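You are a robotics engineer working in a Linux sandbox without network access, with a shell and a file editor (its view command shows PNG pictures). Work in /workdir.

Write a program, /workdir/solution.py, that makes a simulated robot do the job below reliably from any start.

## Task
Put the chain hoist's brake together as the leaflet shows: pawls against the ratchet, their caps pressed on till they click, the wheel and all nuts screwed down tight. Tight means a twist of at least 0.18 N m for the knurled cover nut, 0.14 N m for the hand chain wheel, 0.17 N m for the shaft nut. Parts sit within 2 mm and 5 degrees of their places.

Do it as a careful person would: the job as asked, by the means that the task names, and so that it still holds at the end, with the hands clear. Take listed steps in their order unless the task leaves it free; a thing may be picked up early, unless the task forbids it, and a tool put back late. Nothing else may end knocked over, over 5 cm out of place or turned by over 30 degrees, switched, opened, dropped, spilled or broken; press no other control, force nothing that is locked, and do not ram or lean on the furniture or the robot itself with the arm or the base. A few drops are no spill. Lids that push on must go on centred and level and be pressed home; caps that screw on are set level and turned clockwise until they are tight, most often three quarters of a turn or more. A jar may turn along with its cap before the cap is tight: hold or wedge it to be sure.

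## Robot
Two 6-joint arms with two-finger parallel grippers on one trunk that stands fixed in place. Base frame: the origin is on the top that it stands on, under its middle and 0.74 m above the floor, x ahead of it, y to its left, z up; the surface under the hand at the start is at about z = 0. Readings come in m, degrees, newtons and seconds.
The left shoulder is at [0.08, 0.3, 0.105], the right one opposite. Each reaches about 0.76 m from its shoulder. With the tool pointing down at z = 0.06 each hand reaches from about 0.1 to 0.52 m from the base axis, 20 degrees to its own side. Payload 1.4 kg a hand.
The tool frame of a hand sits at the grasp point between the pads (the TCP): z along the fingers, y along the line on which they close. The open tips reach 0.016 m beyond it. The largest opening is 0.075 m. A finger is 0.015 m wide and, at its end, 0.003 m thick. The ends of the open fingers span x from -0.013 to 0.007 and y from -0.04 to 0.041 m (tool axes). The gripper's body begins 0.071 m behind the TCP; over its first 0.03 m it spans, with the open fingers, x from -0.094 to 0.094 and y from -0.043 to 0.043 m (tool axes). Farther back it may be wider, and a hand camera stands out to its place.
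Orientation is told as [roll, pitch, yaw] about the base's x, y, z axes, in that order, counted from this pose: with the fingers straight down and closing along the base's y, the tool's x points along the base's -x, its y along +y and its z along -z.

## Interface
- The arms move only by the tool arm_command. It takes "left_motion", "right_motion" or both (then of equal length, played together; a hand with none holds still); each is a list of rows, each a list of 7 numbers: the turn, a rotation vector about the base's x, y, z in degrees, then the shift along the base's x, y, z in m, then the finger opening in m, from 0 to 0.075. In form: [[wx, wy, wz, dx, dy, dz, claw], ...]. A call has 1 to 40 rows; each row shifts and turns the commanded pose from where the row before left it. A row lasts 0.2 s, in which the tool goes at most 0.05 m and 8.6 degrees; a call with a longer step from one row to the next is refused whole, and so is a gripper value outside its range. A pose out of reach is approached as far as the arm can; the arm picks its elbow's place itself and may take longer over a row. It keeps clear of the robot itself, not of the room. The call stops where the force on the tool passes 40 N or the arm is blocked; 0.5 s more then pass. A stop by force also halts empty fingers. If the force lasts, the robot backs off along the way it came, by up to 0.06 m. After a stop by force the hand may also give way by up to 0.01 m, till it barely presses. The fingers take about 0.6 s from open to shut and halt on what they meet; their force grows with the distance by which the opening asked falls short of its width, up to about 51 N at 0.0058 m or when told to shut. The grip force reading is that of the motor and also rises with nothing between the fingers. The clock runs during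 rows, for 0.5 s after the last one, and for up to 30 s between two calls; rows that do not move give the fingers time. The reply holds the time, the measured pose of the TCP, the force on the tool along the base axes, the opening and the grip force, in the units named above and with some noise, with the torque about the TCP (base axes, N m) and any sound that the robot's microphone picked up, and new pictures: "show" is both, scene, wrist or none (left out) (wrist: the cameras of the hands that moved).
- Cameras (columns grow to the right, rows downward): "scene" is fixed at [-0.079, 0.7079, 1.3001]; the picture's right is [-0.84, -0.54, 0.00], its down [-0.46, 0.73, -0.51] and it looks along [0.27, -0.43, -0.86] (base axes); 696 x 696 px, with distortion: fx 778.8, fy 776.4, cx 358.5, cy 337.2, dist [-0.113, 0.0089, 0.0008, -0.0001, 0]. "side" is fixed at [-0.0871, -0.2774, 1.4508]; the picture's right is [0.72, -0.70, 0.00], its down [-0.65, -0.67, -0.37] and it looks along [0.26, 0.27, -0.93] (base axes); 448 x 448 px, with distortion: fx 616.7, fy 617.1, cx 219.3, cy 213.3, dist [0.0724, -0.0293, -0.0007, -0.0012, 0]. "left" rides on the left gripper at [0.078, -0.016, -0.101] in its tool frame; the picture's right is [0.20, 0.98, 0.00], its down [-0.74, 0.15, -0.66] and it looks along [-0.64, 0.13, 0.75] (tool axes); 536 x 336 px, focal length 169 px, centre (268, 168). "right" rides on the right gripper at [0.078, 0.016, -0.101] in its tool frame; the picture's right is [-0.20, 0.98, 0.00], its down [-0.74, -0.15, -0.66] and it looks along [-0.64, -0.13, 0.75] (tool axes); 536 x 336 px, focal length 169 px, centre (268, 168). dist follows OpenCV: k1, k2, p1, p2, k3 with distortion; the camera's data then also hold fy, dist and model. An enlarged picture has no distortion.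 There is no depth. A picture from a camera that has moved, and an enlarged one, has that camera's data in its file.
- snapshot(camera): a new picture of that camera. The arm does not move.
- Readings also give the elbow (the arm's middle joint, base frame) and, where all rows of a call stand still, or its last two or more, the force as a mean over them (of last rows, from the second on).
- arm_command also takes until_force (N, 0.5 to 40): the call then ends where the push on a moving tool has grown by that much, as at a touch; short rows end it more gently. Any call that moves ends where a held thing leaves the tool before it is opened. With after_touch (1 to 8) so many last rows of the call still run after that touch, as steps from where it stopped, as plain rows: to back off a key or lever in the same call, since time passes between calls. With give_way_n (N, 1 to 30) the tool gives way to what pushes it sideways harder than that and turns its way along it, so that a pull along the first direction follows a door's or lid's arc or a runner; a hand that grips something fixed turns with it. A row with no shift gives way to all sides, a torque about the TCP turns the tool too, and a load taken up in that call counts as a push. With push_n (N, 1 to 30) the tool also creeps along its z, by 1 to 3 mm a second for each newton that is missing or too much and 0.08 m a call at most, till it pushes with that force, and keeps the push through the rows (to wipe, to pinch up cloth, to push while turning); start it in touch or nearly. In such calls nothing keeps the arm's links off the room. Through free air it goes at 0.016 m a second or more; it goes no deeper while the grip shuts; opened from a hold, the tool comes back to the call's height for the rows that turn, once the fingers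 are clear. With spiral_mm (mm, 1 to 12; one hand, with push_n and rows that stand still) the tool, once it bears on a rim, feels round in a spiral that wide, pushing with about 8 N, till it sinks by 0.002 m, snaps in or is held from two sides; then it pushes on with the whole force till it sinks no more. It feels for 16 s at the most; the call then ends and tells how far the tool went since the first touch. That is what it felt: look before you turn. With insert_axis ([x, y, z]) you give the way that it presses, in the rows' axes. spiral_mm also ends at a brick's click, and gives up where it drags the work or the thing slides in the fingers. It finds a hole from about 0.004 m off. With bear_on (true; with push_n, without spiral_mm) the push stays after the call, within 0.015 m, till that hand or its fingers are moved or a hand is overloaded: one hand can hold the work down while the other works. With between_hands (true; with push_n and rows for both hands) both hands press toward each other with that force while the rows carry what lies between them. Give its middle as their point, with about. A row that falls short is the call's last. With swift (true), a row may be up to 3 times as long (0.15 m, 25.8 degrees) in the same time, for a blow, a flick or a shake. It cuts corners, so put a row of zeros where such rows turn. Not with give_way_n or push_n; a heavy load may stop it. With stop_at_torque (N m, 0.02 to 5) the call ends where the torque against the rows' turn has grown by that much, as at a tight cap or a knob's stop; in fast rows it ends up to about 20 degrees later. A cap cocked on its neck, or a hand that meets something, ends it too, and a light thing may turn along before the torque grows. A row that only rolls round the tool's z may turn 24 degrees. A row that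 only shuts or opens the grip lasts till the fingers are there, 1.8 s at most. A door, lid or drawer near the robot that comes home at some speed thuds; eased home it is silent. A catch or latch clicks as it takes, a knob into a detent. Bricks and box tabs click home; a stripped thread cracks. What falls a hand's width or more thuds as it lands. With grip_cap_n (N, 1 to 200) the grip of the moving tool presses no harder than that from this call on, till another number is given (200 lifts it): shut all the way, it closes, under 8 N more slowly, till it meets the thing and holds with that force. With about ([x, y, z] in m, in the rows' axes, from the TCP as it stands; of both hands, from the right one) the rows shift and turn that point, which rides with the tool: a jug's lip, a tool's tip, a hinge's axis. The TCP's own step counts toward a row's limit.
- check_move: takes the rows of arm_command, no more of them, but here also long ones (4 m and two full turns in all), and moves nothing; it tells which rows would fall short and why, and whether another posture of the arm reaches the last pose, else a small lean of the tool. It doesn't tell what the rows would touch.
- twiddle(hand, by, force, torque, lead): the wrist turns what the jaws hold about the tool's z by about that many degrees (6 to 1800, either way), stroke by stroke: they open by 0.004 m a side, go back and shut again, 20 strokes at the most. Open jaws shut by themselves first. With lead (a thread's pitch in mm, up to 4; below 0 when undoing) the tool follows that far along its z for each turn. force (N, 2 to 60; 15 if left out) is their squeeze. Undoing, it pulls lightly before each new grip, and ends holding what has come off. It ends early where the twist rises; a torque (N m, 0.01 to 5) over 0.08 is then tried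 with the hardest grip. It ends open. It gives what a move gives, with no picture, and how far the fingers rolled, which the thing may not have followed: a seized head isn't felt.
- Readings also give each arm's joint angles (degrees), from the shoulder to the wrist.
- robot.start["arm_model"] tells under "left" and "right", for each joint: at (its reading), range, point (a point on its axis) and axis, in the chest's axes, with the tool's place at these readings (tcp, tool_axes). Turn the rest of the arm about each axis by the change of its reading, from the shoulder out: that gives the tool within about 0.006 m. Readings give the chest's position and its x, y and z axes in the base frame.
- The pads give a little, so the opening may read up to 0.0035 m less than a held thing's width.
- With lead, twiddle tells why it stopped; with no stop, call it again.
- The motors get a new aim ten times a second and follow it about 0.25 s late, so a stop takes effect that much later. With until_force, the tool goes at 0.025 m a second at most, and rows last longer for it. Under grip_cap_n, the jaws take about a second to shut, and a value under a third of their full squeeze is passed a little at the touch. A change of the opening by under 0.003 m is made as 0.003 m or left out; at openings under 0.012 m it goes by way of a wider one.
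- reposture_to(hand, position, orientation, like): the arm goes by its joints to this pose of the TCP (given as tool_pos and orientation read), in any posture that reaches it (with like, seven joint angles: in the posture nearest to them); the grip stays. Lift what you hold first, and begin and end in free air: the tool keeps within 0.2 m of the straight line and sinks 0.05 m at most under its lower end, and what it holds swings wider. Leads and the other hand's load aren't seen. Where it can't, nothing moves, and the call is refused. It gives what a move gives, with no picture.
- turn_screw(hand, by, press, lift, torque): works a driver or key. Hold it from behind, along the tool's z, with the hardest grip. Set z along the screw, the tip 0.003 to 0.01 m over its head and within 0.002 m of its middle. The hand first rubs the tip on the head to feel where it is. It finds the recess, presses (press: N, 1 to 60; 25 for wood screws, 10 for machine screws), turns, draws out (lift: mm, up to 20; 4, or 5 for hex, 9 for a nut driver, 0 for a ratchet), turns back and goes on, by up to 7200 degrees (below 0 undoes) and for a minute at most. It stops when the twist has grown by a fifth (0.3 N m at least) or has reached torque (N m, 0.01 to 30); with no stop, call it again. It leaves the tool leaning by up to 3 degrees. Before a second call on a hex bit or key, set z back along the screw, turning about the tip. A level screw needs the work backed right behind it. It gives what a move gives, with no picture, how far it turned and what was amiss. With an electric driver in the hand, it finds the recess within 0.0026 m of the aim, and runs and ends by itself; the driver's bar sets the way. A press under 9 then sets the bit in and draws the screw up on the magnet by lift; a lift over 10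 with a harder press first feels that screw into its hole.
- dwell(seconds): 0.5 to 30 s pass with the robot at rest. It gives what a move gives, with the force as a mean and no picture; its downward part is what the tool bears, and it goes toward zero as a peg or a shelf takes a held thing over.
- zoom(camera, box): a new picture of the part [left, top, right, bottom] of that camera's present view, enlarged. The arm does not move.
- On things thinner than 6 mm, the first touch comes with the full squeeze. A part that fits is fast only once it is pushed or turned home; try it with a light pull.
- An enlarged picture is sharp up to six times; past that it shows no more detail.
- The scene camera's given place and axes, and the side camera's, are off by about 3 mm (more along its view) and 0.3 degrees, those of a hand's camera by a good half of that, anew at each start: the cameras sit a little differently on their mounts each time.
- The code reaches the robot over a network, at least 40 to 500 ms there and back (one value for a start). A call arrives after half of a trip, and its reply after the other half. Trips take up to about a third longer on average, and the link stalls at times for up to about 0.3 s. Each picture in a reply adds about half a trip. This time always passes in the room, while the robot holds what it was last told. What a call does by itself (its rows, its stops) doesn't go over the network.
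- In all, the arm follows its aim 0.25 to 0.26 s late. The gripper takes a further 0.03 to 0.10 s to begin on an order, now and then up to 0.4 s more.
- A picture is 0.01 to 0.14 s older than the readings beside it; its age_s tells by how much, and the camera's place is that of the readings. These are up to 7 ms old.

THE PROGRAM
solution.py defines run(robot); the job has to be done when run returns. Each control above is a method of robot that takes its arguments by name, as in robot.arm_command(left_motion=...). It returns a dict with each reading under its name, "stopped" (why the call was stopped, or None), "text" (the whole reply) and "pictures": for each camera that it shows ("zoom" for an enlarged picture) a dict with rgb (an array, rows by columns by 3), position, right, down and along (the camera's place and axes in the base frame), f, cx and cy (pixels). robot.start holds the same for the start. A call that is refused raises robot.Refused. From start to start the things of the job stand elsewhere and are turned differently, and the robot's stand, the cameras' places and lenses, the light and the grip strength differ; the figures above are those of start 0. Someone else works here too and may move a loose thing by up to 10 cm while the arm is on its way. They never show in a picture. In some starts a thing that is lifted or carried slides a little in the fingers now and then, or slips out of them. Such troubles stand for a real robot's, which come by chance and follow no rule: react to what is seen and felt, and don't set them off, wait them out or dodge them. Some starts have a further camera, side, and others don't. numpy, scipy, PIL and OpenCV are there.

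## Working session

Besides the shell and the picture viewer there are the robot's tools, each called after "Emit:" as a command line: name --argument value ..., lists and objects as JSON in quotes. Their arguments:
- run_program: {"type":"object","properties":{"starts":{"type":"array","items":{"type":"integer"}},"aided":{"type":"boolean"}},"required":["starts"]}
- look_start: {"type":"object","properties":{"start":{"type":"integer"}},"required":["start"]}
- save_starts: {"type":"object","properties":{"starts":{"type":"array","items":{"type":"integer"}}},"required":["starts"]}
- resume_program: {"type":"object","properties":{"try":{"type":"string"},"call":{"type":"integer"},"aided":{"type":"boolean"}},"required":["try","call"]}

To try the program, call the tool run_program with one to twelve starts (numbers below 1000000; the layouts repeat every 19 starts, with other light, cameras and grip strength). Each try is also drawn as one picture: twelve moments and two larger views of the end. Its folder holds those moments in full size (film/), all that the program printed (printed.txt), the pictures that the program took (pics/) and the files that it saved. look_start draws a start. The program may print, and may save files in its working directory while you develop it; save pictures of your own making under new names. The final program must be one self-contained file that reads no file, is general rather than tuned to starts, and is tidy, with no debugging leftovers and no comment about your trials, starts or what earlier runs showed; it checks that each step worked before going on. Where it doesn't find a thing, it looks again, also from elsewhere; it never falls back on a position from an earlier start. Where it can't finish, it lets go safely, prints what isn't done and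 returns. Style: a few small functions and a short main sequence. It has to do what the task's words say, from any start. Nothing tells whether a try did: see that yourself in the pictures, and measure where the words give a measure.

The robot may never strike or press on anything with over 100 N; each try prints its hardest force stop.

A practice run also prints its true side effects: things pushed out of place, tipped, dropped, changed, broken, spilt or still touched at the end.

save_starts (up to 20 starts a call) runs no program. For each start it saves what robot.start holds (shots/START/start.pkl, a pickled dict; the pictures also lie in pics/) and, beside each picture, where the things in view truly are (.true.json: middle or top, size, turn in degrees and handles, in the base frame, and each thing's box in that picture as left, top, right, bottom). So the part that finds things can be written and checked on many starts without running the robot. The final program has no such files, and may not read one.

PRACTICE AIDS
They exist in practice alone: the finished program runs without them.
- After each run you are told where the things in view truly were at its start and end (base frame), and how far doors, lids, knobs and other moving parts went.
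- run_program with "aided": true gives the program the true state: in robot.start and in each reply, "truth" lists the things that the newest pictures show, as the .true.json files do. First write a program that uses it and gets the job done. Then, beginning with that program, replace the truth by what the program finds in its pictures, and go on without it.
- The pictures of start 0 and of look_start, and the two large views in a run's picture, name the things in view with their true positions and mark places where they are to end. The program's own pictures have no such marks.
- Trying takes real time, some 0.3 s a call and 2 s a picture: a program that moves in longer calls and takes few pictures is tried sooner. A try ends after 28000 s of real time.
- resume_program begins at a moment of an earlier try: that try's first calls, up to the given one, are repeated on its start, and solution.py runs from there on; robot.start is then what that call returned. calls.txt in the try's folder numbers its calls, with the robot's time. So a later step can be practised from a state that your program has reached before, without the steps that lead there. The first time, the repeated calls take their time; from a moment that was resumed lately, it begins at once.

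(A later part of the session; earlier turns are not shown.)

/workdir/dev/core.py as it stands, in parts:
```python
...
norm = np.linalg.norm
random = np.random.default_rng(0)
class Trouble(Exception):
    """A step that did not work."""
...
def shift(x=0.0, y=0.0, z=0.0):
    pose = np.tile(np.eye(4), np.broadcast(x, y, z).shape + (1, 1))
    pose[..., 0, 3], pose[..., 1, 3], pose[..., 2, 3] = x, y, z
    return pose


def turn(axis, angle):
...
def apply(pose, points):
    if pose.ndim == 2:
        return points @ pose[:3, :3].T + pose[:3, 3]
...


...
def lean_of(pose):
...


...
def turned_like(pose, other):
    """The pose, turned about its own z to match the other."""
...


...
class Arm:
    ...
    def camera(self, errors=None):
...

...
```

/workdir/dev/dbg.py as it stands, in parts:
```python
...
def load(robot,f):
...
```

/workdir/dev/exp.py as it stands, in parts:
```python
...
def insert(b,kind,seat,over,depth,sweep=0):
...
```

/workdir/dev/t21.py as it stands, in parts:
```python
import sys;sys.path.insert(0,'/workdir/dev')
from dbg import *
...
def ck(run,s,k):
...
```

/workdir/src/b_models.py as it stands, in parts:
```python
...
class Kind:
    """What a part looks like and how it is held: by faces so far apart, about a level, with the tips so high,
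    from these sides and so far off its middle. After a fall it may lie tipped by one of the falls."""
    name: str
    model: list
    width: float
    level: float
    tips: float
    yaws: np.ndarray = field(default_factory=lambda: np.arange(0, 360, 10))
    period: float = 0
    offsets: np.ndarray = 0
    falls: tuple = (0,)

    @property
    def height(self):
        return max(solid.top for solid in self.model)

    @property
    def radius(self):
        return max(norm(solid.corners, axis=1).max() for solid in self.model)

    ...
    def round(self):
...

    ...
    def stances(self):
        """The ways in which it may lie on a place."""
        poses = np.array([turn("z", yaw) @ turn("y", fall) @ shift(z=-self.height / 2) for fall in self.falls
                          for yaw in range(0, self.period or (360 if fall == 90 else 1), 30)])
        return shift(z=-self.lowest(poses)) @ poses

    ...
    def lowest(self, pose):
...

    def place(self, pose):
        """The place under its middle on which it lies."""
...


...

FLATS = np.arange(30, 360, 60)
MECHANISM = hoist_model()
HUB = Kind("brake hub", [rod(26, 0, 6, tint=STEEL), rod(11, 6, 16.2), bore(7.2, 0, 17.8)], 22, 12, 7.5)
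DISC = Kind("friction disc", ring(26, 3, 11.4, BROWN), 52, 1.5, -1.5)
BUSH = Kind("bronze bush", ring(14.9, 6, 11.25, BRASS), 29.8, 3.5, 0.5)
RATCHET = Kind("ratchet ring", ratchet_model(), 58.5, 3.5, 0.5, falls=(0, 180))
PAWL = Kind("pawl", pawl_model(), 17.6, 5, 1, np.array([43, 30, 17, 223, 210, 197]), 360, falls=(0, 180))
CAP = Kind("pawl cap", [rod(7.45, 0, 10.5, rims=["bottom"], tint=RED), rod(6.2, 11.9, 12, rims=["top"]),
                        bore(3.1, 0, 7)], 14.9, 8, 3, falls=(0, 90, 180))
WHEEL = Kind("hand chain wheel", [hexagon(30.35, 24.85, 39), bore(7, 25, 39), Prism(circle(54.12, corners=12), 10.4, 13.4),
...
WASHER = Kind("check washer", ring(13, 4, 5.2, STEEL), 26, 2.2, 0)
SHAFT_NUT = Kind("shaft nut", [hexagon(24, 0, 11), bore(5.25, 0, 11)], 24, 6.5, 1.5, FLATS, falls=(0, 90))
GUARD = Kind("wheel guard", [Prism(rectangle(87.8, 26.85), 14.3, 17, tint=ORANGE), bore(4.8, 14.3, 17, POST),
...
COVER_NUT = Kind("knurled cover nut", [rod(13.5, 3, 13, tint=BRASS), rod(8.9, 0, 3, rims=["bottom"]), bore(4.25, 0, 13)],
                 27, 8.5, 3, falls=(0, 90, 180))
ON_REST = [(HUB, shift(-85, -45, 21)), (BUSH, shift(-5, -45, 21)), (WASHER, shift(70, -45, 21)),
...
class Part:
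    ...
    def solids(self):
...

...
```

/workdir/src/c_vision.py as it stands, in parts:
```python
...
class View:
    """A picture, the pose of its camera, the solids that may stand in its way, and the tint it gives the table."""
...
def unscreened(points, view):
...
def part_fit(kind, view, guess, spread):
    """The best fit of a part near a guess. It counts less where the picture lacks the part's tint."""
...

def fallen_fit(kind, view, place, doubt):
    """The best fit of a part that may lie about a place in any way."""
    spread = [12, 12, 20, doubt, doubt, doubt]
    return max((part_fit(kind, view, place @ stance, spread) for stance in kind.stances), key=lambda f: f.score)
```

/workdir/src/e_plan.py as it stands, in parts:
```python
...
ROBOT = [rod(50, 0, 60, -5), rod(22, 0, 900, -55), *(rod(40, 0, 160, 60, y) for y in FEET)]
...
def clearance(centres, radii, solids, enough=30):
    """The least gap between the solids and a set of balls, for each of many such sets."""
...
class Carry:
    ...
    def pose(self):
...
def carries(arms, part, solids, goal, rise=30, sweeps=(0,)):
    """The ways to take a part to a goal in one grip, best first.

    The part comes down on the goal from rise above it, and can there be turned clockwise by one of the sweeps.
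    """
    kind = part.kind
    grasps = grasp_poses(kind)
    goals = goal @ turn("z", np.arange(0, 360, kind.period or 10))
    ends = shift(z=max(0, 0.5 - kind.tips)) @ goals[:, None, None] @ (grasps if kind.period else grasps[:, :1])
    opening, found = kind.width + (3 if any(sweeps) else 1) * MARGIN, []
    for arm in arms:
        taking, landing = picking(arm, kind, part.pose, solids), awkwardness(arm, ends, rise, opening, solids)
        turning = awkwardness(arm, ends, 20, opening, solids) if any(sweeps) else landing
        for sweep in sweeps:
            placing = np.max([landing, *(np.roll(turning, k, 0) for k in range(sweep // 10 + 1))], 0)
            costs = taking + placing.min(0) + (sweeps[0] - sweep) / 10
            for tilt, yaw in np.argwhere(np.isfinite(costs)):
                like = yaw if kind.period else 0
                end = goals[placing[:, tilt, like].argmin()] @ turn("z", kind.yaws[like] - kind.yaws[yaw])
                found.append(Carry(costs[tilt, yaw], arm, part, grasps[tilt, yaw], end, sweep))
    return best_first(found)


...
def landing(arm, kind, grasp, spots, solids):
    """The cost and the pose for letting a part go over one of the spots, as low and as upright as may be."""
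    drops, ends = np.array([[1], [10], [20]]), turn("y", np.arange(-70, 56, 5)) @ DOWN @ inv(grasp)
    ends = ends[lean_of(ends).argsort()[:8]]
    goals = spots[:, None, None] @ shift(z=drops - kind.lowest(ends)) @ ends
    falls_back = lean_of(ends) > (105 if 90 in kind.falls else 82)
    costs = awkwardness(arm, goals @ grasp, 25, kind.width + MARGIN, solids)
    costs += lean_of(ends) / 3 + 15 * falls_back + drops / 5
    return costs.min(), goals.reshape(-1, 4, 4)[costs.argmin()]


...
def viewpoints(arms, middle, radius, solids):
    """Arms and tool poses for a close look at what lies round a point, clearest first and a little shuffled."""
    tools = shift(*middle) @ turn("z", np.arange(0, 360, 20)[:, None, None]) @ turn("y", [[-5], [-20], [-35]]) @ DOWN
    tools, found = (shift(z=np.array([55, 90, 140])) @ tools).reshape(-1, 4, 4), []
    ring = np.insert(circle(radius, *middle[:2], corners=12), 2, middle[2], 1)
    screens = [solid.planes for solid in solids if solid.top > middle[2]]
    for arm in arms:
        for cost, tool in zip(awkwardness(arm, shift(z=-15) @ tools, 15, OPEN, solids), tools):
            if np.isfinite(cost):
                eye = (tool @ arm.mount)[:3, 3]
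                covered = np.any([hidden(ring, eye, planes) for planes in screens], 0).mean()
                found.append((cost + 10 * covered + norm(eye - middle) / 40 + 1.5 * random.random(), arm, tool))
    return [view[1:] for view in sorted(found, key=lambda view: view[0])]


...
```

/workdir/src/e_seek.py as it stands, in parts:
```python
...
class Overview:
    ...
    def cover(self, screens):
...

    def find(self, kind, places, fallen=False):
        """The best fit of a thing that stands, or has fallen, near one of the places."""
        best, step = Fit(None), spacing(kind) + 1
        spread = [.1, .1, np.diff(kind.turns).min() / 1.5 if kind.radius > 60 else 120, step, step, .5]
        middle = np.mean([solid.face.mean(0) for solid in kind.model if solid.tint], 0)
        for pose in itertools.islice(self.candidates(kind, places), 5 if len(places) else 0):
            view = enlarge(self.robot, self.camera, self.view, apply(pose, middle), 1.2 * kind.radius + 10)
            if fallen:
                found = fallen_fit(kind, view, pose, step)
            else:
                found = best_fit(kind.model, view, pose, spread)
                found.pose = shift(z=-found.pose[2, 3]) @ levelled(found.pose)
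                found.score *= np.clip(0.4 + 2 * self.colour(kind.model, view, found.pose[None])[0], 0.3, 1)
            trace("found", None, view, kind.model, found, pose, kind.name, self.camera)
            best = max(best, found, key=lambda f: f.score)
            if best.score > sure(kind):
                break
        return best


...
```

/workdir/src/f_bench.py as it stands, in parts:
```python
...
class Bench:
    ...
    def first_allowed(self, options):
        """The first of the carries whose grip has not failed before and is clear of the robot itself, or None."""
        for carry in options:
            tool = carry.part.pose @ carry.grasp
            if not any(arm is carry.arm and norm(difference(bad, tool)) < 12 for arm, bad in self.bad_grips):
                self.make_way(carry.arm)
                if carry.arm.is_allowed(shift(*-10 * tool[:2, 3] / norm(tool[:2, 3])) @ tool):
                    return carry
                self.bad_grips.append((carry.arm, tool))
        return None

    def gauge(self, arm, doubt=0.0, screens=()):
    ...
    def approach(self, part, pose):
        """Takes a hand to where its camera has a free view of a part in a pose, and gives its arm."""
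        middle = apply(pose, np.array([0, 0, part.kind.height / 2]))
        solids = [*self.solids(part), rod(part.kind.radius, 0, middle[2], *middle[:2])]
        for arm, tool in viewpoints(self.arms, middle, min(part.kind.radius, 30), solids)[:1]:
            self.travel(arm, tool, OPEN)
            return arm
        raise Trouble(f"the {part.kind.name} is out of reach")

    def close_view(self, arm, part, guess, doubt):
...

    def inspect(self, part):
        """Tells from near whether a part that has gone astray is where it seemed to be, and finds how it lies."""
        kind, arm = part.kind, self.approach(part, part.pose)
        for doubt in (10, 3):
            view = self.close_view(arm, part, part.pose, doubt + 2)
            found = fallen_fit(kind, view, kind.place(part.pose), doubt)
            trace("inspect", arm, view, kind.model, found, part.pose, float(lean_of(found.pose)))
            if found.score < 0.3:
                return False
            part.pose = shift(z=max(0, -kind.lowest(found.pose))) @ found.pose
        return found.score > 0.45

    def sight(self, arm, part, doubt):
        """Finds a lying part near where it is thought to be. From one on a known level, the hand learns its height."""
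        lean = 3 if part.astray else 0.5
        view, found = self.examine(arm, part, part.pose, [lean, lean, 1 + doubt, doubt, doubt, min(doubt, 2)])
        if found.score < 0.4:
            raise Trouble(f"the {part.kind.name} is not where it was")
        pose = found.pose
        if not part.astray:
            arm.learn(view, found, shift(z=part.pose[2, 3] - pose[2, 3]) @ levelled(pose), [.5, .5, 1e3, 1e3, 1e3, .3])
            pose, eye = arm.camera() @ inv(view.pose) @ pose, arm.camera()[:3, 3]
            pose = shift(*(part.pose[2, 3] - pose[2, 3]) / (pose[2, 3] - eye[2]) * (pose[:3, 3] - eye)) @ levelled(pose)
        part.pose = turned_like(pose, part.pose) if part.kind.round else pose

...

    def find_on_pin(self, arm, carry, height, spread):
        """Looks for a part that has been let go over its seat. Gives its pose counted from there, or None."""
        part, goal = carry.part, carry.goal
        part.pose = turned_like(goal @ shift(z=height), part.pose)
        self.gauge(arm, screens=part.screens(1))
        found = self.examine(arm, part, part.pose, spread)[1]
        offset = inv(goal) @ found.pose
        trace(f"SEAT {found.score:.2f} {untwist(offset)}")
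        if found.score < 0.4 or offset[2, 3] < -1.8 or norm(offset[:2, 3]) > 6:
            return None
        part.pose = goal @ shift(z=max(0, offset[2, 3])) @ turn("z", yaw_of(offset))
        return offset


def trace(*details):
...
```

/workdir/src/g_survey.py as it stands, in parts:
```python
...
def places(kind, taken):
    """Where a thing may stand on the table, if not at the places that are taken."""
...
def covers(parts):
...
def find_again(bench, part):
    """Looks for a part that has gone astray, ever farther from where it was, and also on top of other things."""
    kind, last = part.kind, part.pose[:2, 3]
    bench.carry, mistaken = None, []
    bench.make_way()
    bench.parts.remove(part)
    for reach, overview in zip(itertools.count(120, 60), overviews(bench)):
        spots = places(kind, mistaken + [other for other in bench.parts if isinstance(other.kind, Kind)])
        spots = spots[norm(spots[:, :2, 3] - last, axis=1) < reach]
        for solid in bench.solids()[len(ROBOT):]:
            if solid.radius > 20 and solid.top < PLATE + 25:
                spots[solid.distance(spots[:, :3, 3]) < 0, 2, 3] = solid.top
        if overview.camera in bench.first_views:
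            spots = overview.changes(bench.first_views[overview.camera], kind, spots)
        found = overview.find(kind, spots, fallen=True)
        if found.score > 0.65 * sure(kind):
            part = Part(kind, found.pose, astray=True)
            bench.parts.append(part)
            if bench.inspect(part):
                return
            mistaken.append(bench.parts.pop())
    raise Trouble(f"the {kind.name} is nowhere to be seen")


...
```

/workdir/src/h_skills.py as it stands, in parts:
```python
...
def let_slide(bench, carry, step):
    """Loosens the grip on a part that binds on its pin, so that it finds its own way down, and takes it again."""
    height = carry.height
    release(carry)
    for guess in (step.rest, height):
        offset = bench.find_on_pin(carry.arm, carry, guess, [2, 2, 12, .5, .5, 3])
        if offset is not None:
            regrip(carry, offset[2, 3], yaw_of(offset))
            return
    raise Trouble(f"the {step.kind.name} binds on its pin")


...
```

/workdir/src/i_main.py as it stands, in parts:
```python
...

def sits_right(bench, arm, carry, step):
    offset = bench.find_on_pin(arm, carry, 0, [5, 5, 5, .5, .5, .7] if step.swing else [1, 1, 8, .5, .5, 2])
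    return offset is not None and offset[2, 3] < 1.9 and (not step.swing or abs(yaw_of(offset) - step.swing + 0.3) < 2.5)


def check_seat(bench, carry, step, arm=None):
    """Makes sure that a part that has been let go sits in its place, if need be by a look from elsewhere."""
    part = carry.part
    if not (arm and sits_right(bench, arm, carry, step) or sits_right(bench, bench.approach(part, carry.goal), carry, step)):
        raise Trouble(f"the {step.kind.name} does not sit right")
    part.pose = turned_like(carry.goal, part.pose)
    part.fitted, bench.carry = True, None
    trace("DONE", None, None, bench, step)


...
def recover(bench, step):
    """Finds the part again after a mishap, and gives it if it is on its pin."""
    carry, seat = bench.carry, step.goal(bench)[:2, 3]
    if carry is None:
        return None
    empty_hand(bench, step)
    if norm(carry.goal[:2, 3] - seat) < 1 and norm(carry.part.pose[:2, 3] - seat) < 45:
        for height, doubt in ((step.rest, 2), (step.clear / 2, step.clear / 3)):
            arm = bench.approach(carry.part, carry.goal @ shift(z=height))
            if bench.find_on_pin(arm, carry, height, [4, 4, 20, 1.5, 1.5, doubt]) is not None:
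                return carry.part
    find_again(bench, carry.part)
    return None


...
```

View /tmp/a.png

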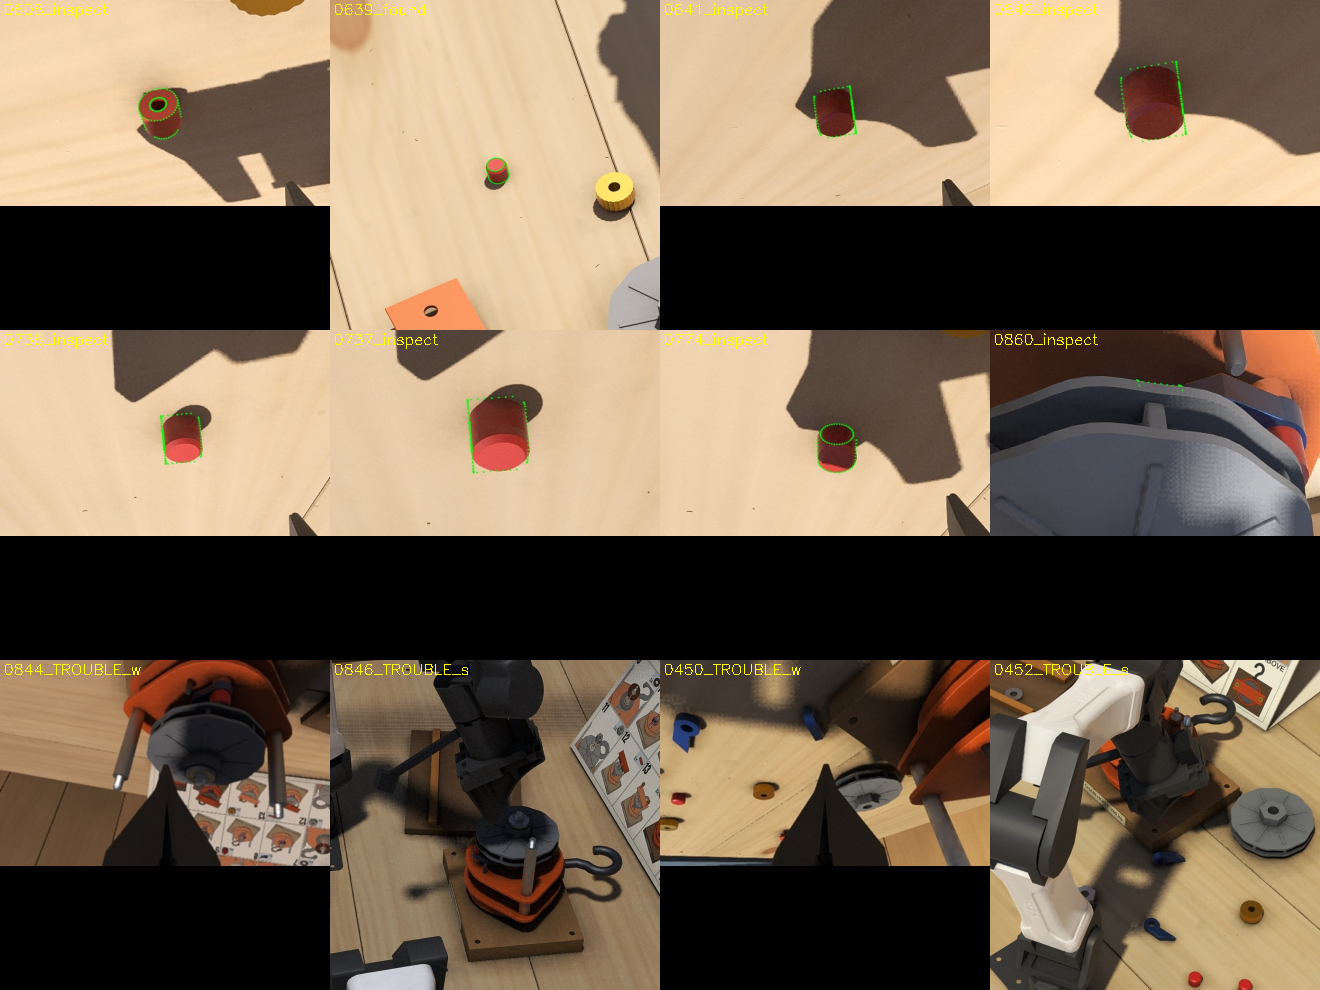

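```bash
cd /workdir; cat > /tmp/e.py <<'E'
import sys; sys.path.insert(0,'/workdir/dev'); from sub import sub
sub('b_models.py','''from these sides and so far off its middle. After a fall it may lie tipped by one of the falls."""''','''from these sides and so far off its middle. After a fall it may be tipped by one of the falls."""''',
'''    falls: tuple = (0,)
''','''    falls: tuple = ()
''',
'''        poses = np.array([turn("z", yaw) @ turn("y", fall) @ shift(z=-self.height / 2) for fall in self.falls
                          for yaw in range(0, self.period or (360 if fall == 90 else 1), 30)])
''','''        poses = np.array([turn("z", yaw) @ fall @ shift(z=-self.height / 2) for fall in (shift(), *self.falls)
                          for yaw in range(0, self.period or (360 if abs(fall[2, 2]) < 0.5 else 1), 30)])
''',
'''FLATS = np.arange(30, 360, 60)
''','''FLATS = np.arange(30, 360, 60)
SIDE, BACK = turn("y", 90), turn("y", 180)
''',
'''58.5, 3.5, 0.5, falls=(0, 180))''','''58.5, 3.5, 0.5, falls=[BACK])''',
''', 360, falls=(0, 180))''',''', 360,
            falls=[BACK, *SIDE @ turn("z", [47, -123])])''',
'''14.9, 8, 3, falls=(0, 90, 180))''','''14.9, 8, 3, falls=[SIDE, BACK])''',
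'''FLATS, falls=(0, 90))''','''FLATS, falls=[SIDE])''',
'''27, 8.5, 3, falls=(0, 90, 180))''','''27, 8.5, 3, falls=[SIDE, BACK])''')
sub('e_plan.py','(105 if 90 in kind.falls else 82)','(105 if kind.height > 10 else 82)',
'''    """Arms and tool poses for a close look at what lies round a point, clearest first and a little shuffled."""''',
'''    """Arms and tool poses for a close look from a new side at what lies round a point, clearest first."""''',
'''                found.append((cost + 10 * covered + norm(eye - middle) / 40 + 1.5 * random.random(), arm, tool))''',
'''                cost += 10 * covered + norm(eye - middle) / 40 + max(0, 110 - norm(eye - former)) / 15
                found.append((cost + 1.5 * random.random(), arm, tool))''',
'''    for arm in arms:
        for cost, tool in zip(''','''    for arm in arms:
        former = arm.camera()[:3, 3]
        for cost, tool in zip(''')
s=open('/workdir/src/c_vision.py').read();i=s.index('def fallen_fit(')
open('/workdir/src/c_vision.py','w').write(s[:i]+'''def fallen_fit(kind, view, place, doubt, solids):
    """The best fit of a part that may lie about a place in any way: most likely flat, but else leaning."""
    fits = []
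    for stance, (lean, rise, odds) in itertools.product(kind.stances, ((1, 2, 1), (12, 2 + doubt / 2, 0.9))):
        spread = np.sqrt(np.square([[lean, lean, 20], [doubt, doubt, rise]]) @ np.square(stance[:3, :3])).ravel()
        fits.append(part_fit(kind, view, place @ stance, spread))
        fits[-1].score *= odds * plausibility(kind, view, fits[-1].pose, solids)
    return max(fits, key=lambda f: f.score)


def plausibility(kind, view, pose, solids):
    """A factor that is low for a pose in which a part would be out of sight, afloat, or inside something."""
    bounds, body = kind.bounds(pose), apply(pose, kind.body[0])
    afloat = min(bounds[:, 2].min(), clearance(bounds[None], 0, solids)[0])
    sunk = -np.median(np.minimum(body[:, 2], clearance(body[:, None], 0, solids)))
    return min(1, 0.4 + unscreened(body, view).mean()) * np.exp(-(max(0, afloat - 3, sunk - 1) / 7) ** 2)


''')
sub('e_seek.py','''    def find(self, kind, places, fallen=False):
        """The best fit of a thing that stands, or has fallen, near one of the places."""''','''    def find(self, kind, places, among=None):
        """The best fit of a thing that stands near one of the places, or has fallen there among these solids."""''',
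'''            if fallen:
                found = fallen_fit(kind, view, pose, step)''','''            if among:
                found = fallen_fit(kind, view, pose, step, among)''')
s=open('/workdir/src/f_bench.py').read();i=s.index('    def inspect(');j=s.index('    def sight(')
open('/workdir/src/f_bench.py','w').write(s[:i]+'''    def inspect(self, part):
        """Looks at a part that has gone astray from one side after another, till two looks agree on how it lies."""
        kind, axes = part.kind, []
        for doubt in (10, 5, 5, 5):
            if not (arm := self.approach(part, part.pose)):
                return False
            view = self.close_view(arm, part, part.pose, doubt + 2)
            found = fallen_fit(kind, view, kind.place(part.pose), doubt, self.solids(part))
            trace("inspect", arm, view, kind.model, found, part.pose, float(lean_of(found.pose)))
            if found.score < 0.4:
                return False
            part.pose = shift(z=max(0, -kind.lowest(found.pose))) @ found.pose
            axes.append(apply(part.pose, np.array([(0, 0, -10), (0, 0, 20)])))
            if any(norm(axis - axes[-1], axis=1).max() < 6 for axis in axes[:-1]):
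                return True
        return False

'''+s[j:])
sub('f_bench.py','''has a free view of a part in a pose, and gives its arm."""''','''has a free view of a part in a pose, and gives its arm, or None."""''',
'''        raise Trouble(f"the {part.kind.name} is out of reach")
''','''        return None
''','''        part, goal = carry.part, carry.goal
        part.pose = turned_like(goal @ shift(z=height), part.pose)
''','''        part, goal = carry.part, carry.goal
        part.pose = turned_like(goal @ shift(z=height), part.pose)
        if not (arm := arm or self.approach(part, part.pose)):
            return None
''','''    def find_on_pin(self, arm, carry, height, spread):
        """Looks for a part that has been let go over its seat. Gives its pose counted from there, or None."""''',
'''    def find_on_pin(self, carry, height, spread, arm=None):
        """Looks for a part that has been let go over its seat, with this arm as it stands or else from a new side.
        Gives the part's pose counted from the seat, or None."""''')
sub('h_skills.py','bench.find_on_pin(carry.arm, carry, guess, [2, 2, 12, .5, .5, 3])','bench.find_on_pin(carry, guess, [2, 2, 12, .5, .5, 3], carry.arm)')
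sub('i_main.py','''def sits_right(bench, arm, carry, step):
    offset = bench.find_on_pin(arm, carry, 0, [5, 5, 5, .5, .5, .7] if step.swing else [1, 1, 8, .5, .5, 2])''','''def sits_right(bench, carry, step, arm=None):
    offset = bench.find_on_pin(carry, 0, [5, 5, 5, .5, .5, .7] if step.swing else [1, 1, 8, .5, .5, 2], arm)''',
'''    if not (arm and sits_right(bench, arm, carry, step) or sits_right(bench, bench.approach(part, carry.goal), carry, step)):''',
'''    if not (sits_right(bench, carry, step, arm) or sits_right(bench, carry, step)):''',
'''            arm = bench.approach(carry.part, carry.goal @ shift(z=height))
            if bench.find_on_pin(arm, carry, height, [4, 4, 20, 1.5, 1.5, doubt]) is not None:''',
'''            if bench.find_on_pin(carry, height, [4, 4, 20, 1.5, 1.5, doubt]) is not None:''')
sub('g_survey.py','''        found = overview.find(kind, spots, fallen=True)''','''        if reach < 250:
            overview.cover(covers(other for other in bench.parts if isinstance(other.kind, Kind)))
        found = overview.find(kind, spots, bench.solids())''')
E
python3 /tmp/e.py && python3 dev/build.py; cat > dev/t45.py <<'E'
import sys;sys.path.insert(0,'/workdir/dev')
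from dbg import *
from t21 import ck
import glob,json
def pic(run,side):
    j=json.load(open(f'{run}/pics/000_{side}.json'));j['rgb']=cv2.imread(f'{run}/pics/000_{side}.png')[...,::-1].copy();return j
for s,k,kind,ns in ((13,7,CAP,'574 608 641 736 760 774 806'),(3,10,SHAFT_NUT,'853 859 868'),(8,4,PAWL,'461 528 534 542 568')):
    run=f'/workdir/runs/040_start{s}';b=ck(40,s,k);sol=ROBOT+[x for p in b.parts if p.kind is not kind or p.fitted for x in p.solids()]
    for n in ns.split():
        what,(p,pose,scr),model,found,guess,mo,side,tool=pickle.load(open(f'{run}/tr/0{n}_inspect.pkl','rb'))
        v=View(p,pose,scr,View(pic(run,side)).table);t=time.time()
        f=fallen_fit(kind,v,kind.place(guess),10,sol)
        print(s,n,'was',round(found.score,2),round(lean_of(found.pose)),found.pose[:3,3],'now',round(f.score,2),round(lean_of(f.pose)),f.pose[:3,3],round(time.time()-t,1))
print([round(PAWL.lowest(x@shift(z=0))+0,1) for x in PAWL.stances[::12]],[x[2,3].round(1) for x in PAWL.stances[::12]])
E
cd dev; OMP_NUM_THREADS=1 python3 t45.py
```

```text
13 574 was 0.87 178 [ 174.25 -329.86   17.22] now 0.87 180 [ 175.67 -329.65   14.51] 4.1
13 608 was 0.82 86 [ 370.05 -355.95    9.94] now 0.74 86 [ 370.   -355.94    9.98] 4.1
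13 641 was 0.66 90 [ 393.47 -347.4    19.97] now 0.7 0 [ 401.8  -364.95    1.09] 4.0
13 736 was 0.69 90 [ 234.57 -323.65   20.69] now 0.76 1 [ 242.24 -342.85    0.54] 4.1
13 760 was 0.69 89 [ 234.14 -324.84   20.65] now 0.77 1 [ 242.06 -344.23    0.5 ] 3.9
13 774 was 0.7 95 [ 243.34 -346.87    7.96] now 0.67 0 [ 242.09 -343.05    0.82] 4.1
13 806 was 0.85 91 [ 239.05 -396.79    8.93] now 0.84 90 [ 239.01 -396.35    9.43] 4.0
3 853 was 0.49 96 [365.29  84.64 114.35] now 0.45 91 [371.48  73.62  90.3 ] 3.2
3 859 was 0.66 92 [289.77  91.89  92.29] now 0.0 90 [292.76  90.59  90.71] 1.1
3 868 was 0.5 91 [355.31  99.05 103.2 ] now 0.31 90 [357.64 100.91  92.36] 3.0
8 461 was 0.63 33 [ 374.61 -263.55   51.24] now 0.61 87 [ 379.72 -281.63   36.78] 14.6
8 528 was 0.6 170 [ 391.9  -288.68   17.34] now 0.6 52 [ 400.26 -309.5    10.68] 13.2
8 534 was 0.65 171 [ 394.95 -279.6    15.3 ] now 0.32 68 [ 399.63 -307.96   10.11] 9.9
8 542 was 0.57 146 [ 380.07 -293.5    26.24] now 0.59 39 [ 369.95 -284.33   20.  ] 12.9
8 568 was 0.66 35 [ 382.92 -303.57   18.65] now 0.53 37 [ 377.39 -298.33   14.44] 13.5
[np.float64(0.0), np.float64(0.0), np.float64(0.0), np.float64(0.0)] [np.float64(0.0), np.float64(8.0), np.float64(8.8), np.float64(8.7)]
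```

Emit:
run_program --starts '[4,6,10,12,14,15]' --aided true

```text
start 4: the program ran to its end; ended at 2320 s after 1411 calls; force stops 0; side effects: none; picture: runs/041_start4/film.png
truly, at the start (base frame, m): brake hub middle [0.168, 0.175, 0.03], turned -65.0 degrees; friction disc middle [0.248, 0.217, 0.023], turned -65.0 degrees; friction disc middle [0.285, 0.139, 0.023], turned -65.0 degrees; bronze bush middle [0.202, 0.103, 0.024], turned -65.0 degrees; ratchet ring middle [0.323, 0.059, 0.024], turned -65.0 degrees; check washer middle [0.235, 0.035, 0.023], turned -65.0 degrees; pawl middle [0.252, -0.279, 0.004], turned -109.0 degrees; pawl middle [0.227, -0.337, 0.004], turned -84.0 degrees; wheel guard middle [0.421, -0.551, 0.009], turned 92.0 degrees; pawl cap middle [0.25, -0.399, 0.006], turned -159.0 degrees; knurled cover nut middle [0.344, -0.429, 0.007], turned 25.0 degrees; pawl cap middle [0.224, -0.501, 0.006], turned -177.0 degrees; knurled cover nut middle [0.208, -0.446, 0.007], turned -33.0 degrees; hand chain wheel middle [0.437, -0.338, 0.02], turned -91.0 degrees; shaft nut middle [0.153, -0.224, 0.006], turned -151.0 degrees; brake parts rest middle [0.245, 0.118, 0.011], turned -65.0 degrees
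truly, at the end (base frame, m): brake hub middle [0.36, -0.15, 0.094], turned -101.0 degrees; friction disc middle [0.361, -0.149, 0.102], turned -114.0 degrees; friction disc middle [0.36, -0.149, 0.093], turned -116.0 degrees; bronze bush middle [0.36, -0.15, 0.097], turned -104.0 degrees; ratchet ring middle [0.36, -0.15, 0.097], turned 140.0 degrees; check washer middle [0.36, -0.15, 0.146], turned -120.0 degrees; pawl middle [0.399, -0.143, 0.097], turned 90.0 degrees; pawl middle [0.321, -0.157, 0.097], turned -90.0 degrees; wheel guard middle [0.36, -0.149, 0.156], turned -90.0 degrees; pawl cap middle [0.313, -0.15, 0.107], turned 106.0 degrees; knurled cover nut middle [0.36, -0.22, 0.171], turned -156.0 degrees; pawl cap middle [0.407, -0.15, 0.107], turned -101.0 degrees; knurled cover nut middle [0.36, -0.08, 0.171], turned 164.0 degrees; hand chain wheel middle [0.36, -0.15, 0.123], turned -12.0 degrees; shaft nut middle [0.36, -0.15, 0.153], turned -37.0 degrees
Mishap: the right arm was stopped on its way: stopped in row 5 (right hand): the held thing left the tool; the commanded pose is now the measured one.
Mishap: the right arm was stopped on its way: the held thing left the tool (injected).
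Mishap: the right arm was stopped on its way: the held thing left the tool (injected).
Mishap: the right arm was stopped on its way: the held thing left the tool (injected).
Mishap: the right arm was stopped on its way: the held thing left the tool (injected).
Mishap: the hand chain wheel is not between the fingers.
Mishap: the right arm is kept from its way.
Mishap: the shaft nut came out of the hand.
Mishap: the right arm was stopped on its way: the held thing left the tool (injected).

start 6: the program ran to its end; ended at 2953 s after 1559 calls; force stops 1, the hardest at 60 N; side effects: none; picture: runs/041_start6/film.png
truly, at the start (base frame, m): brake hub middle [0.237, 0.446, 0.03], turned -87.0 degrees; friction disc middle [0.327, 0.454, 0.023], turned -87.0 degrees; friction disc middle [0.332, 0.368, 0.023], turned -87.0 degrees; bronze bush middle [0.242, 0.366, 0.024], turned -87.0 degrees; ratchet ring middle [0.337, 0.279, 0.024], turned -87.0 degrees; check washer middle [0.246, 0.291, 0.023], turned -87.0 degrees; pawl middle [0.324, -0.12, 0.004], turned -56.0 degrees; pawl middle [0.241, -0.21, 0.004], turned -101.0 degrees; wheel guard middle [0.506, -0.336, 0.009], turned -27.0 degrees; pawl cap middle [0.247, -0.159, 0.006], turned 84.0 degrees; knurled cover nut middle [0.385, -0.257, 0.007], turned -103.0 degrees; pawl cap middle [0.325, -0.402, 0.006], turned -160.0 degrees; knurled cover nut middle [0.295, -0.273, 0.007], turned -15.0 degrees; hand chain wheel middle [0.47, -0.155, 0.02], turned 96.0 degrees; shaft nut middle [0.258, 0.005, 0.006], turned -1.0 degrees; brake parts rest middle [0.287, 0.363, 0.011], turned -87.0 degrees
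truly, at the end (base frame, m): brake hub middle [0.36, 0.05, 0.094], turned 170.0 degrees; friction disc middle [0.36, 0.05, 0.102], turned -145.0 degrees; friction disc middle [0.36, 0.05, 0.093], turned -95.0 degrees; ratchet ring middle [0.361, 0.051, 0.097], turned -101.0 degrees; check washer middle [0.36, 0.05, 0.146], turned -62.0 degrees; pawl middle [0.322, 0.043, 0.097], turned -90.0 degrees; pawl middle [0.398, 0.057, 0.097], turned 93.0 degrees; wheel guard middle [0.361, 0.051, 0.156], turned 90.0 degrees; pawl cap middle [0.407, 0.05, 0.107], turned 108.0 degrees; knurled cover nut middle [0.36, -0.02, 0.171], turned 71.0 degrees; pawl cap middle [0.313, 0.05, 0.107], turned 122.0 degrees; knurled cover nut middle [0.36, 0.12, 0.171], turned 99.0 degrees; hand chain wheel middle [0.36, 0.05, 0.123], turned 180.0 degrees; shaft nut middle [0.36, 0.05, 0.153], turned 13.0 degrees; chalk flask middle [0.1, -0.98, 0.051], turned -90.0 degrees; brake parts rest middle [0.289, 0.363, 0.011], turned -87.0 degrees
Mishap: the left arm was stopped on its way: the held thing left the tool (injected).
Mishap: the left arm was stopped on its way: the held thing left the tool (injected).
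Mishap: the right arm was stopped on its way: the held thing left the tool (injected).
Mishap: the pawl is not between the fingers.
Mishap: the pawl is not between the fingers.
Mishap: the pawl is not between the fingers.
Mishap: the pawl is not well in the hand.
Mishap: the pawl cap is not where it was.
Mishap: the right arm was stopped on its way: the held thing left the tool (injected).
Mishap: the left arm was stopped on its way: the held thing left the tool (injected).
Mishap: the left arm was stopped on its way: the held thing left the tool (injected).
Mishap: the right arm was stopped on its way: the held thing left the tool (injected).

start 10: the program ran to its end; ended at 3143 s after 1688 calls; force stops 0; side effects: none; picture: runs/041_start10/film.png
truly, at the start (base frame, m): brake hub middle [0.45, 0.483, 0.03], turned -126.0 degrees; friction disc middle [0.525, 0.433, 0.023], turned -126.0 degrees; friction disc middle [0.474, 0.363, 0.023], turned -126.0 degrees; bronze bush middle [0.403, 0.419, 0.024], turned -126.0 degrees; ratchet ring middle [0.422, 0.291, 0.024], turned -126.0 degrees; check washer middle [0.359, 0.358, 0.023], turned -126.0 degrees; pawl middle [0.182, 0.178, 0.004], turned -102.0 degrees; pawl middle [0.241, 0.008, 0.004], turned -149.0 degrees; wheel guard middle [0.241, -0.272, 0.009], turned -44.0 degrees; pawl cap middle [0.16, -0.023, 0.006], turned -137.0 degrees; knurled cover nut middle [0.125, -0.054, 0.007], turned -151.0 degrees; pawl cap middle [0.065, -0.106, 0.006], turned -124.0 degrees; knurled cover nut middle [0.139, -0.157, 0.007], turned 143.0 degrees; hand chain wheel middle [0.27, -0.098, 0.02], turned -138.0 degrees; shaft nut middle [0.239, 0.223, 0.006], turned 158.0 degrees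; brake parts rest middle [0.437, 0.388, 0.011], turned -126.0 degrees
truly, at the end (base frame, m): brake hub middle [0.361, 0.134, 0.094], turned 169.0 degrees; friction disc middle [0.361, 0.134, 0.102], turned -23.0 degrees; bronze bush middle [0.361, 0.134, 0.097], turned -135.0 degrees; ratchet ring middle [0.36, 0.134, 0.097], turned -175.0 degrees; check washer middle [0.36, 0.134, 0.146], turned -175.0 degrees; pawl middle [0.329, 0.157, 0.097], turned -134.0 degrees; wheel guard middle [0.36, 0.134, 0.156], turned 45.0 degrees; knurled cover nut middle [0.311, 0.085, 0.171], turned -68.0 degrees; knurled cover nut middle [0.41, 0.184, 0.171], turned -50.0 degrees; hand chain wheel middle [0.361, 0.134, 0.123], turned -8.0 degrees; tool holder leaflet middle [-0.255, -0.65, 0.133], turned -135.0 degrees
Mishap: the left arm was stopped on its way: the held thing left the tool (injected).
Mishap: the left arm was stopped on its way: the held thing left the tool (injected).
Mishap: the left arm was stopped on its way: the held thing left the tool (injected).
Mishap: the pawl is not between the fingers.
Mishap: the left arm was stopped on its way: the held thing left the tool (injected).
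Mishap: the pawl is not between the fingers.
Mishap: the pawl is not between the fingers.
Mishap: the pawl is not well in the hand.
Mishap: the right arm is kept from its way.
Mishap: the left arm was stopped on its way: the held thing left the tool (injected).
Mishap: the hand chain wheel is not between the fingers.
Mishap: the left arm was stopped on its way: the held thing left the tool (injected).
Mishap: the right arm was stopped on its way: the held thing left the tool (injected).
Mishap: the right arm is kept from its way.
Mishap: the left arm was stopped on its way: the held thing left the tool (injected).
Mishap: the left arm was stopped on its way: the held thing left the tool (injected).

start 12: the program ran to its end; ended at 4166 s after 2536 calls; force stops 0; side effects: none; picture: runs/041_start12/film.png
truly, at the start (base frame, m): brake hub middle [0.24, 0.404, 0.03], turned -69.0 degrees; friction disc middle [0.323, 0.439, 0.023], turned -69.0 degrees; friction disc middle [0.354, 0.359, 0.023], turned -69.0 degrees; bronze bush middle [0.268, 0.329, 0.024], turned -69.0 degrees; ratchet ring middle [0.385, 0.275, 0.024], turned -69.0 degrees; check washer middle [0.295, 0.259, 0.023], turned -69.0 degrees; pawl middle [0.212, -0.128, 0.004], turned -84.0 degrees; pawl middle [0.235, -0.187, 0.004], turned -126.0 degrees; wheel guard middle [0.588, -0.149, 0.009], turned -121.0 degrees; pawl cap middle [0.097, -0.123, 0.006], turned -73.0 degrees; knurled cover nut middle [0.332, -0.263, 0.007], turned -120.0 degrees; pawl cap middle [0.15, -0.286, 0.006], turned -74.0 degrees; knurled cover nut middle [0.346, -0.322, 0.007], turned 173.0 degrees; hand chain wheel middle [0.368, -0.138, 0.02], turned 20.0 degrees; shaft nut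 middle [0.241, -0.038, 0.006], turned 104.0 degrees; brake parts rest middle [0.312, 0.341, 0.011], turned -69.0 degrees
truly, at the end (base frame, m): 
Mishap: the left arm was stopped on its way: the held thing left the tool (injected).
Mishap: the left arm was stopped on its way: the held thing left the tool (injected).
Mishap: the left arm was stopped on its way: the held thing left the tool (injected).
Mishap: the left arm was stopped on its way: the held thing left the tool (injected).
Mishap: the left arm was stopped on its way: the held thing left the tool (injected).
Mishap: the left arm was stopped on its way: the held thing left the tool (injected).
Mishap: the left arm was stopped on its way: the held thing left the tool (injected).
Mishap: the left arm was stopped on its way: the held thing left the tool (injected).
Mishap: the hand chain wheel is nowhere to be seen.
Mishap: the hand chain wheel is nowhere to be seen.
Mishap: the hand chain wheel is nowhere to be seen.
Mishap: the hand chain wheel is nowhere to be seen.
Mishap: the hand chain wheel is nowhere to be seen.
Mishap: the hand chain wheel is nowhere to be seen.
Mishap: the hand chain wheel is nowhere to be seen.
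Mishap: the hand chain wheel is nowhere to be seen.
Mishap: the hand chain wheel is nowhere to be seen.
Mishap: the hand chain wheel is nowhere to be seen.
Stopped: the hand chain wheel is nowhere to be seen. Not done: hand chain wheel, check washer, shaft nut, wheel guard, knurled cover nut, knurled cover nut.

start 14: the program ran to its end; ended at 2708 s after 2214 calls; force stops 0; side effects: none; picture: runs/041_start14/film.png
truly, at the start (base frame, m): brake hub middle [0.325, 0.239, 0.03], turned -109.0 degrees; friction disc middle [0.411, 0.212, 0.023], turned -109.0 degrees; friction disc middle [0.383, 0.131, 0.023], turned -109.0 degrees; bronze bush middle [0.299, 0.164, 0.024], turned -109.0 degrees; ratchet ring middle [0.353, 0.047, 0.024], turned -109.0 degrees; check washer middle [0.274, 0.093, 0.023], turned -109.0 degrees; pawl middle [0.138, -0.2, 0.004], turned -115.0 degrees; pawl middle [0.238, -0.393, 0.004], turned -84.0 degrees; wheel guard middle [0.57, -0.414, 0.009], turned 26.0 degrees; pawl cap middle [0.129, -0.459, 0.006], turned 89.0 degrees; knurled cover nut middle [0.182, -0.386, 0.007], turned 152.0 degrees; pawl cap middle [0.149, -0.54, 0.006], turned 99.0 degrees; knurled cover nut middle [0.425, -0.56, 0.007], turned -48.0 degrees; hand chain wheel middle [0.397, -0.343, 0.02], turned -106.0 degrees; shaft nut middle [0.237, -0.167, 0.006], turned 16.0 degrees; brake parts rest middle [0.339, 0.144, 0.011], turned -109.0 degrees
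truly, at the end (base frame, m): 
Mishap: the right arm was stopped on its way: the held thing left the tool (injected).
Mishap: the ratchet ring does not sit right.
Mishap: the ratchet ring does not sit right.
Mishap: the ratchet ring does not sit right.
Mishap: the friction disc is not between the fingers.
Mishap: the right arm was stopped on its way: the held thing left the tool (injected).
Mishap: the pawl cap is not where it was.
Mishap: the right arm was stopped on its way: the held thing left the tool (injected).
Mishap: the hand chain wheel is nowhere to be seen.
Mishap: the hand chain wheel is nowhere to be seen.
Mishap: the hand chain wheel is nowhere to be seen.
Mishap: the hand chain wheel is nowhere to be seen.
Mishap: the hand chain wheel is nowhere to be seen.
Mishap: the hand chain wheel is nowhere to be seen.
Mishap: the hand chain wheel is nowhere to be seen.
Mishap: the hand chain wheel is nowhere to be seen.
Mishap: the hand chain wheel is nowhere to be seen.
Mishap: the hand chain wheel is nowhere to be seen.
Stopped: the hand chain wheel is nowhere to be seen. Not done: hand chain wheel, check washer, shaft nut, wheel guard, knurled cover nut, knurled cover nut.

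start 15: the program ran to its end; ended at 2963 s after 965 calls; force stops 0; side effects: none; picture: runs/041_start15/film.png
truly, at the start (base frame, m): brake hub middle [0.37, 0.443, 0.03], turned -90.0 degrees; friction disc middle [0.46, 0.447, 0.023], turned -90.0 degrees; friction disc middle [0.461, 0.361, 0.023], turned -90.0 degrees; bronze bush middle [0.371, 0.363, 0.024], turned -90.0 degrees; ratchet ring middle [0.462, 0.272, 0.024], turned -90.0 degrees; check washer middle [0.372, 0.288, 0.023], turned -90.0 degrees; pawl middle [0.196, -0.021, 0.004], turned -85.0 degrees; pawl middle [0.198, -0.106, 0.004], turned -114.0 degrees; wheel guard middle [0.392, -0.348, 0.009], turned -108.0 degrees; pawl cap middle [0.194, -0.216, 0.006], turned -161.0 degrees; knurled cover nut middle [0.234, -0.261, 0.007], turned 177.0 degrees; pawl cap middle [0.228, -0.166, 0.006], turned -66.0 degrees; knurled cover nut middle [0.276, -0.336, 0.007], turned 109.0 degrees; hand chain wheel middle [0.416, -0.148, 0.02], turned 177.0 degrees; shaft nut middle [0.149, 0.097, 0.006], turned -28.0 degrees; brake parts rest middle [0.416, 0.358, 0.011], turned -90.0 degrees
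truly, at the end (base frame, m): brake hub middle [0.36, 0.05, 0.094], turned -159.0 degrees; friction disc middle [0.361, 0.05, 0.093], turned 175.0 degrees; friction disc middle [0.36, 0.049, 0.102], turned 67.0 degrees; ratchet ring middle [0.36, 0.049, 0.097], turned -106.0 degrees; check washer middle [0.372, 0.289, 0.023], turned -89.0 degrees; pawl middle [0.241, -0.121, 0.01], turned 161.0 degrees; pawl middle [0.399, 0.057, 0.097], turned 91.0 degrees; wheel guard middle [0.392, -0.348, 0.009], turned -108.0 degrees; pawl cap middle [0.194, -0.216, 0.006], turned -161.0 degrees; knurled cover nut middle [0.234, -0.261, 0.007], turned 177.0 degrees; pawl cap middle [0.228, -0.166, 0.006], turned -66.0 degrees; knurled cover nut middle [0.276, -0.336, 0.007], turned 109.0 degrees; hand chain wheel middle [0.416, -0.148, 0.02], turned 177.0 degrees; shaft nut middle [0.149, 0.097, 0.006], turned -28.0 degrees; chalk flask middle [0.1, -0.98, 0.051], turned -90.0 degrees; pocket tape middle [0.1, -1.055, 0.015], turned -90.0 degrees
Mishap: the bronze bush is not well in the hand.
Mishap: the left arm was stopped on its way: the held thing left the tool (injected).
Mishap: the left arm was stopped on its way: stopped in row 6 (left hand): the held thing left the tool; the commanded pose is now the measured one.
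Mishap: the right arm was stopped on its way: the held thing left the tool (injected).
Mishap: the left arm was stopped on its way: stopped in row 5 (left hand): the held thing left the tool; the commanded pose is now the measured one.
Mishap: the pawl is not between the fingers.
Mishap: the pawl is not between the fingers.
Mishap: the pawl is not between the fingers.
Mishap: the pawl is not between the fingers.
Mishap: there is no way to grip the pawl.
Mishap: the pawl is not between the fingers.
Mishap: the left arm does not get to where it is sent.
Mishap: the pawl is not between the fingers.
Mishap: the pawl is not between the fingers.
Mishap: the pawl is not between the fingers.
Stopped: the pawl is not between the fingers. Not done: pawl, pawl cap, pawl cap, hand chain wheel, check washer, shaft nut, wheel guard, knurled cover nut, knurled cover nut.
```

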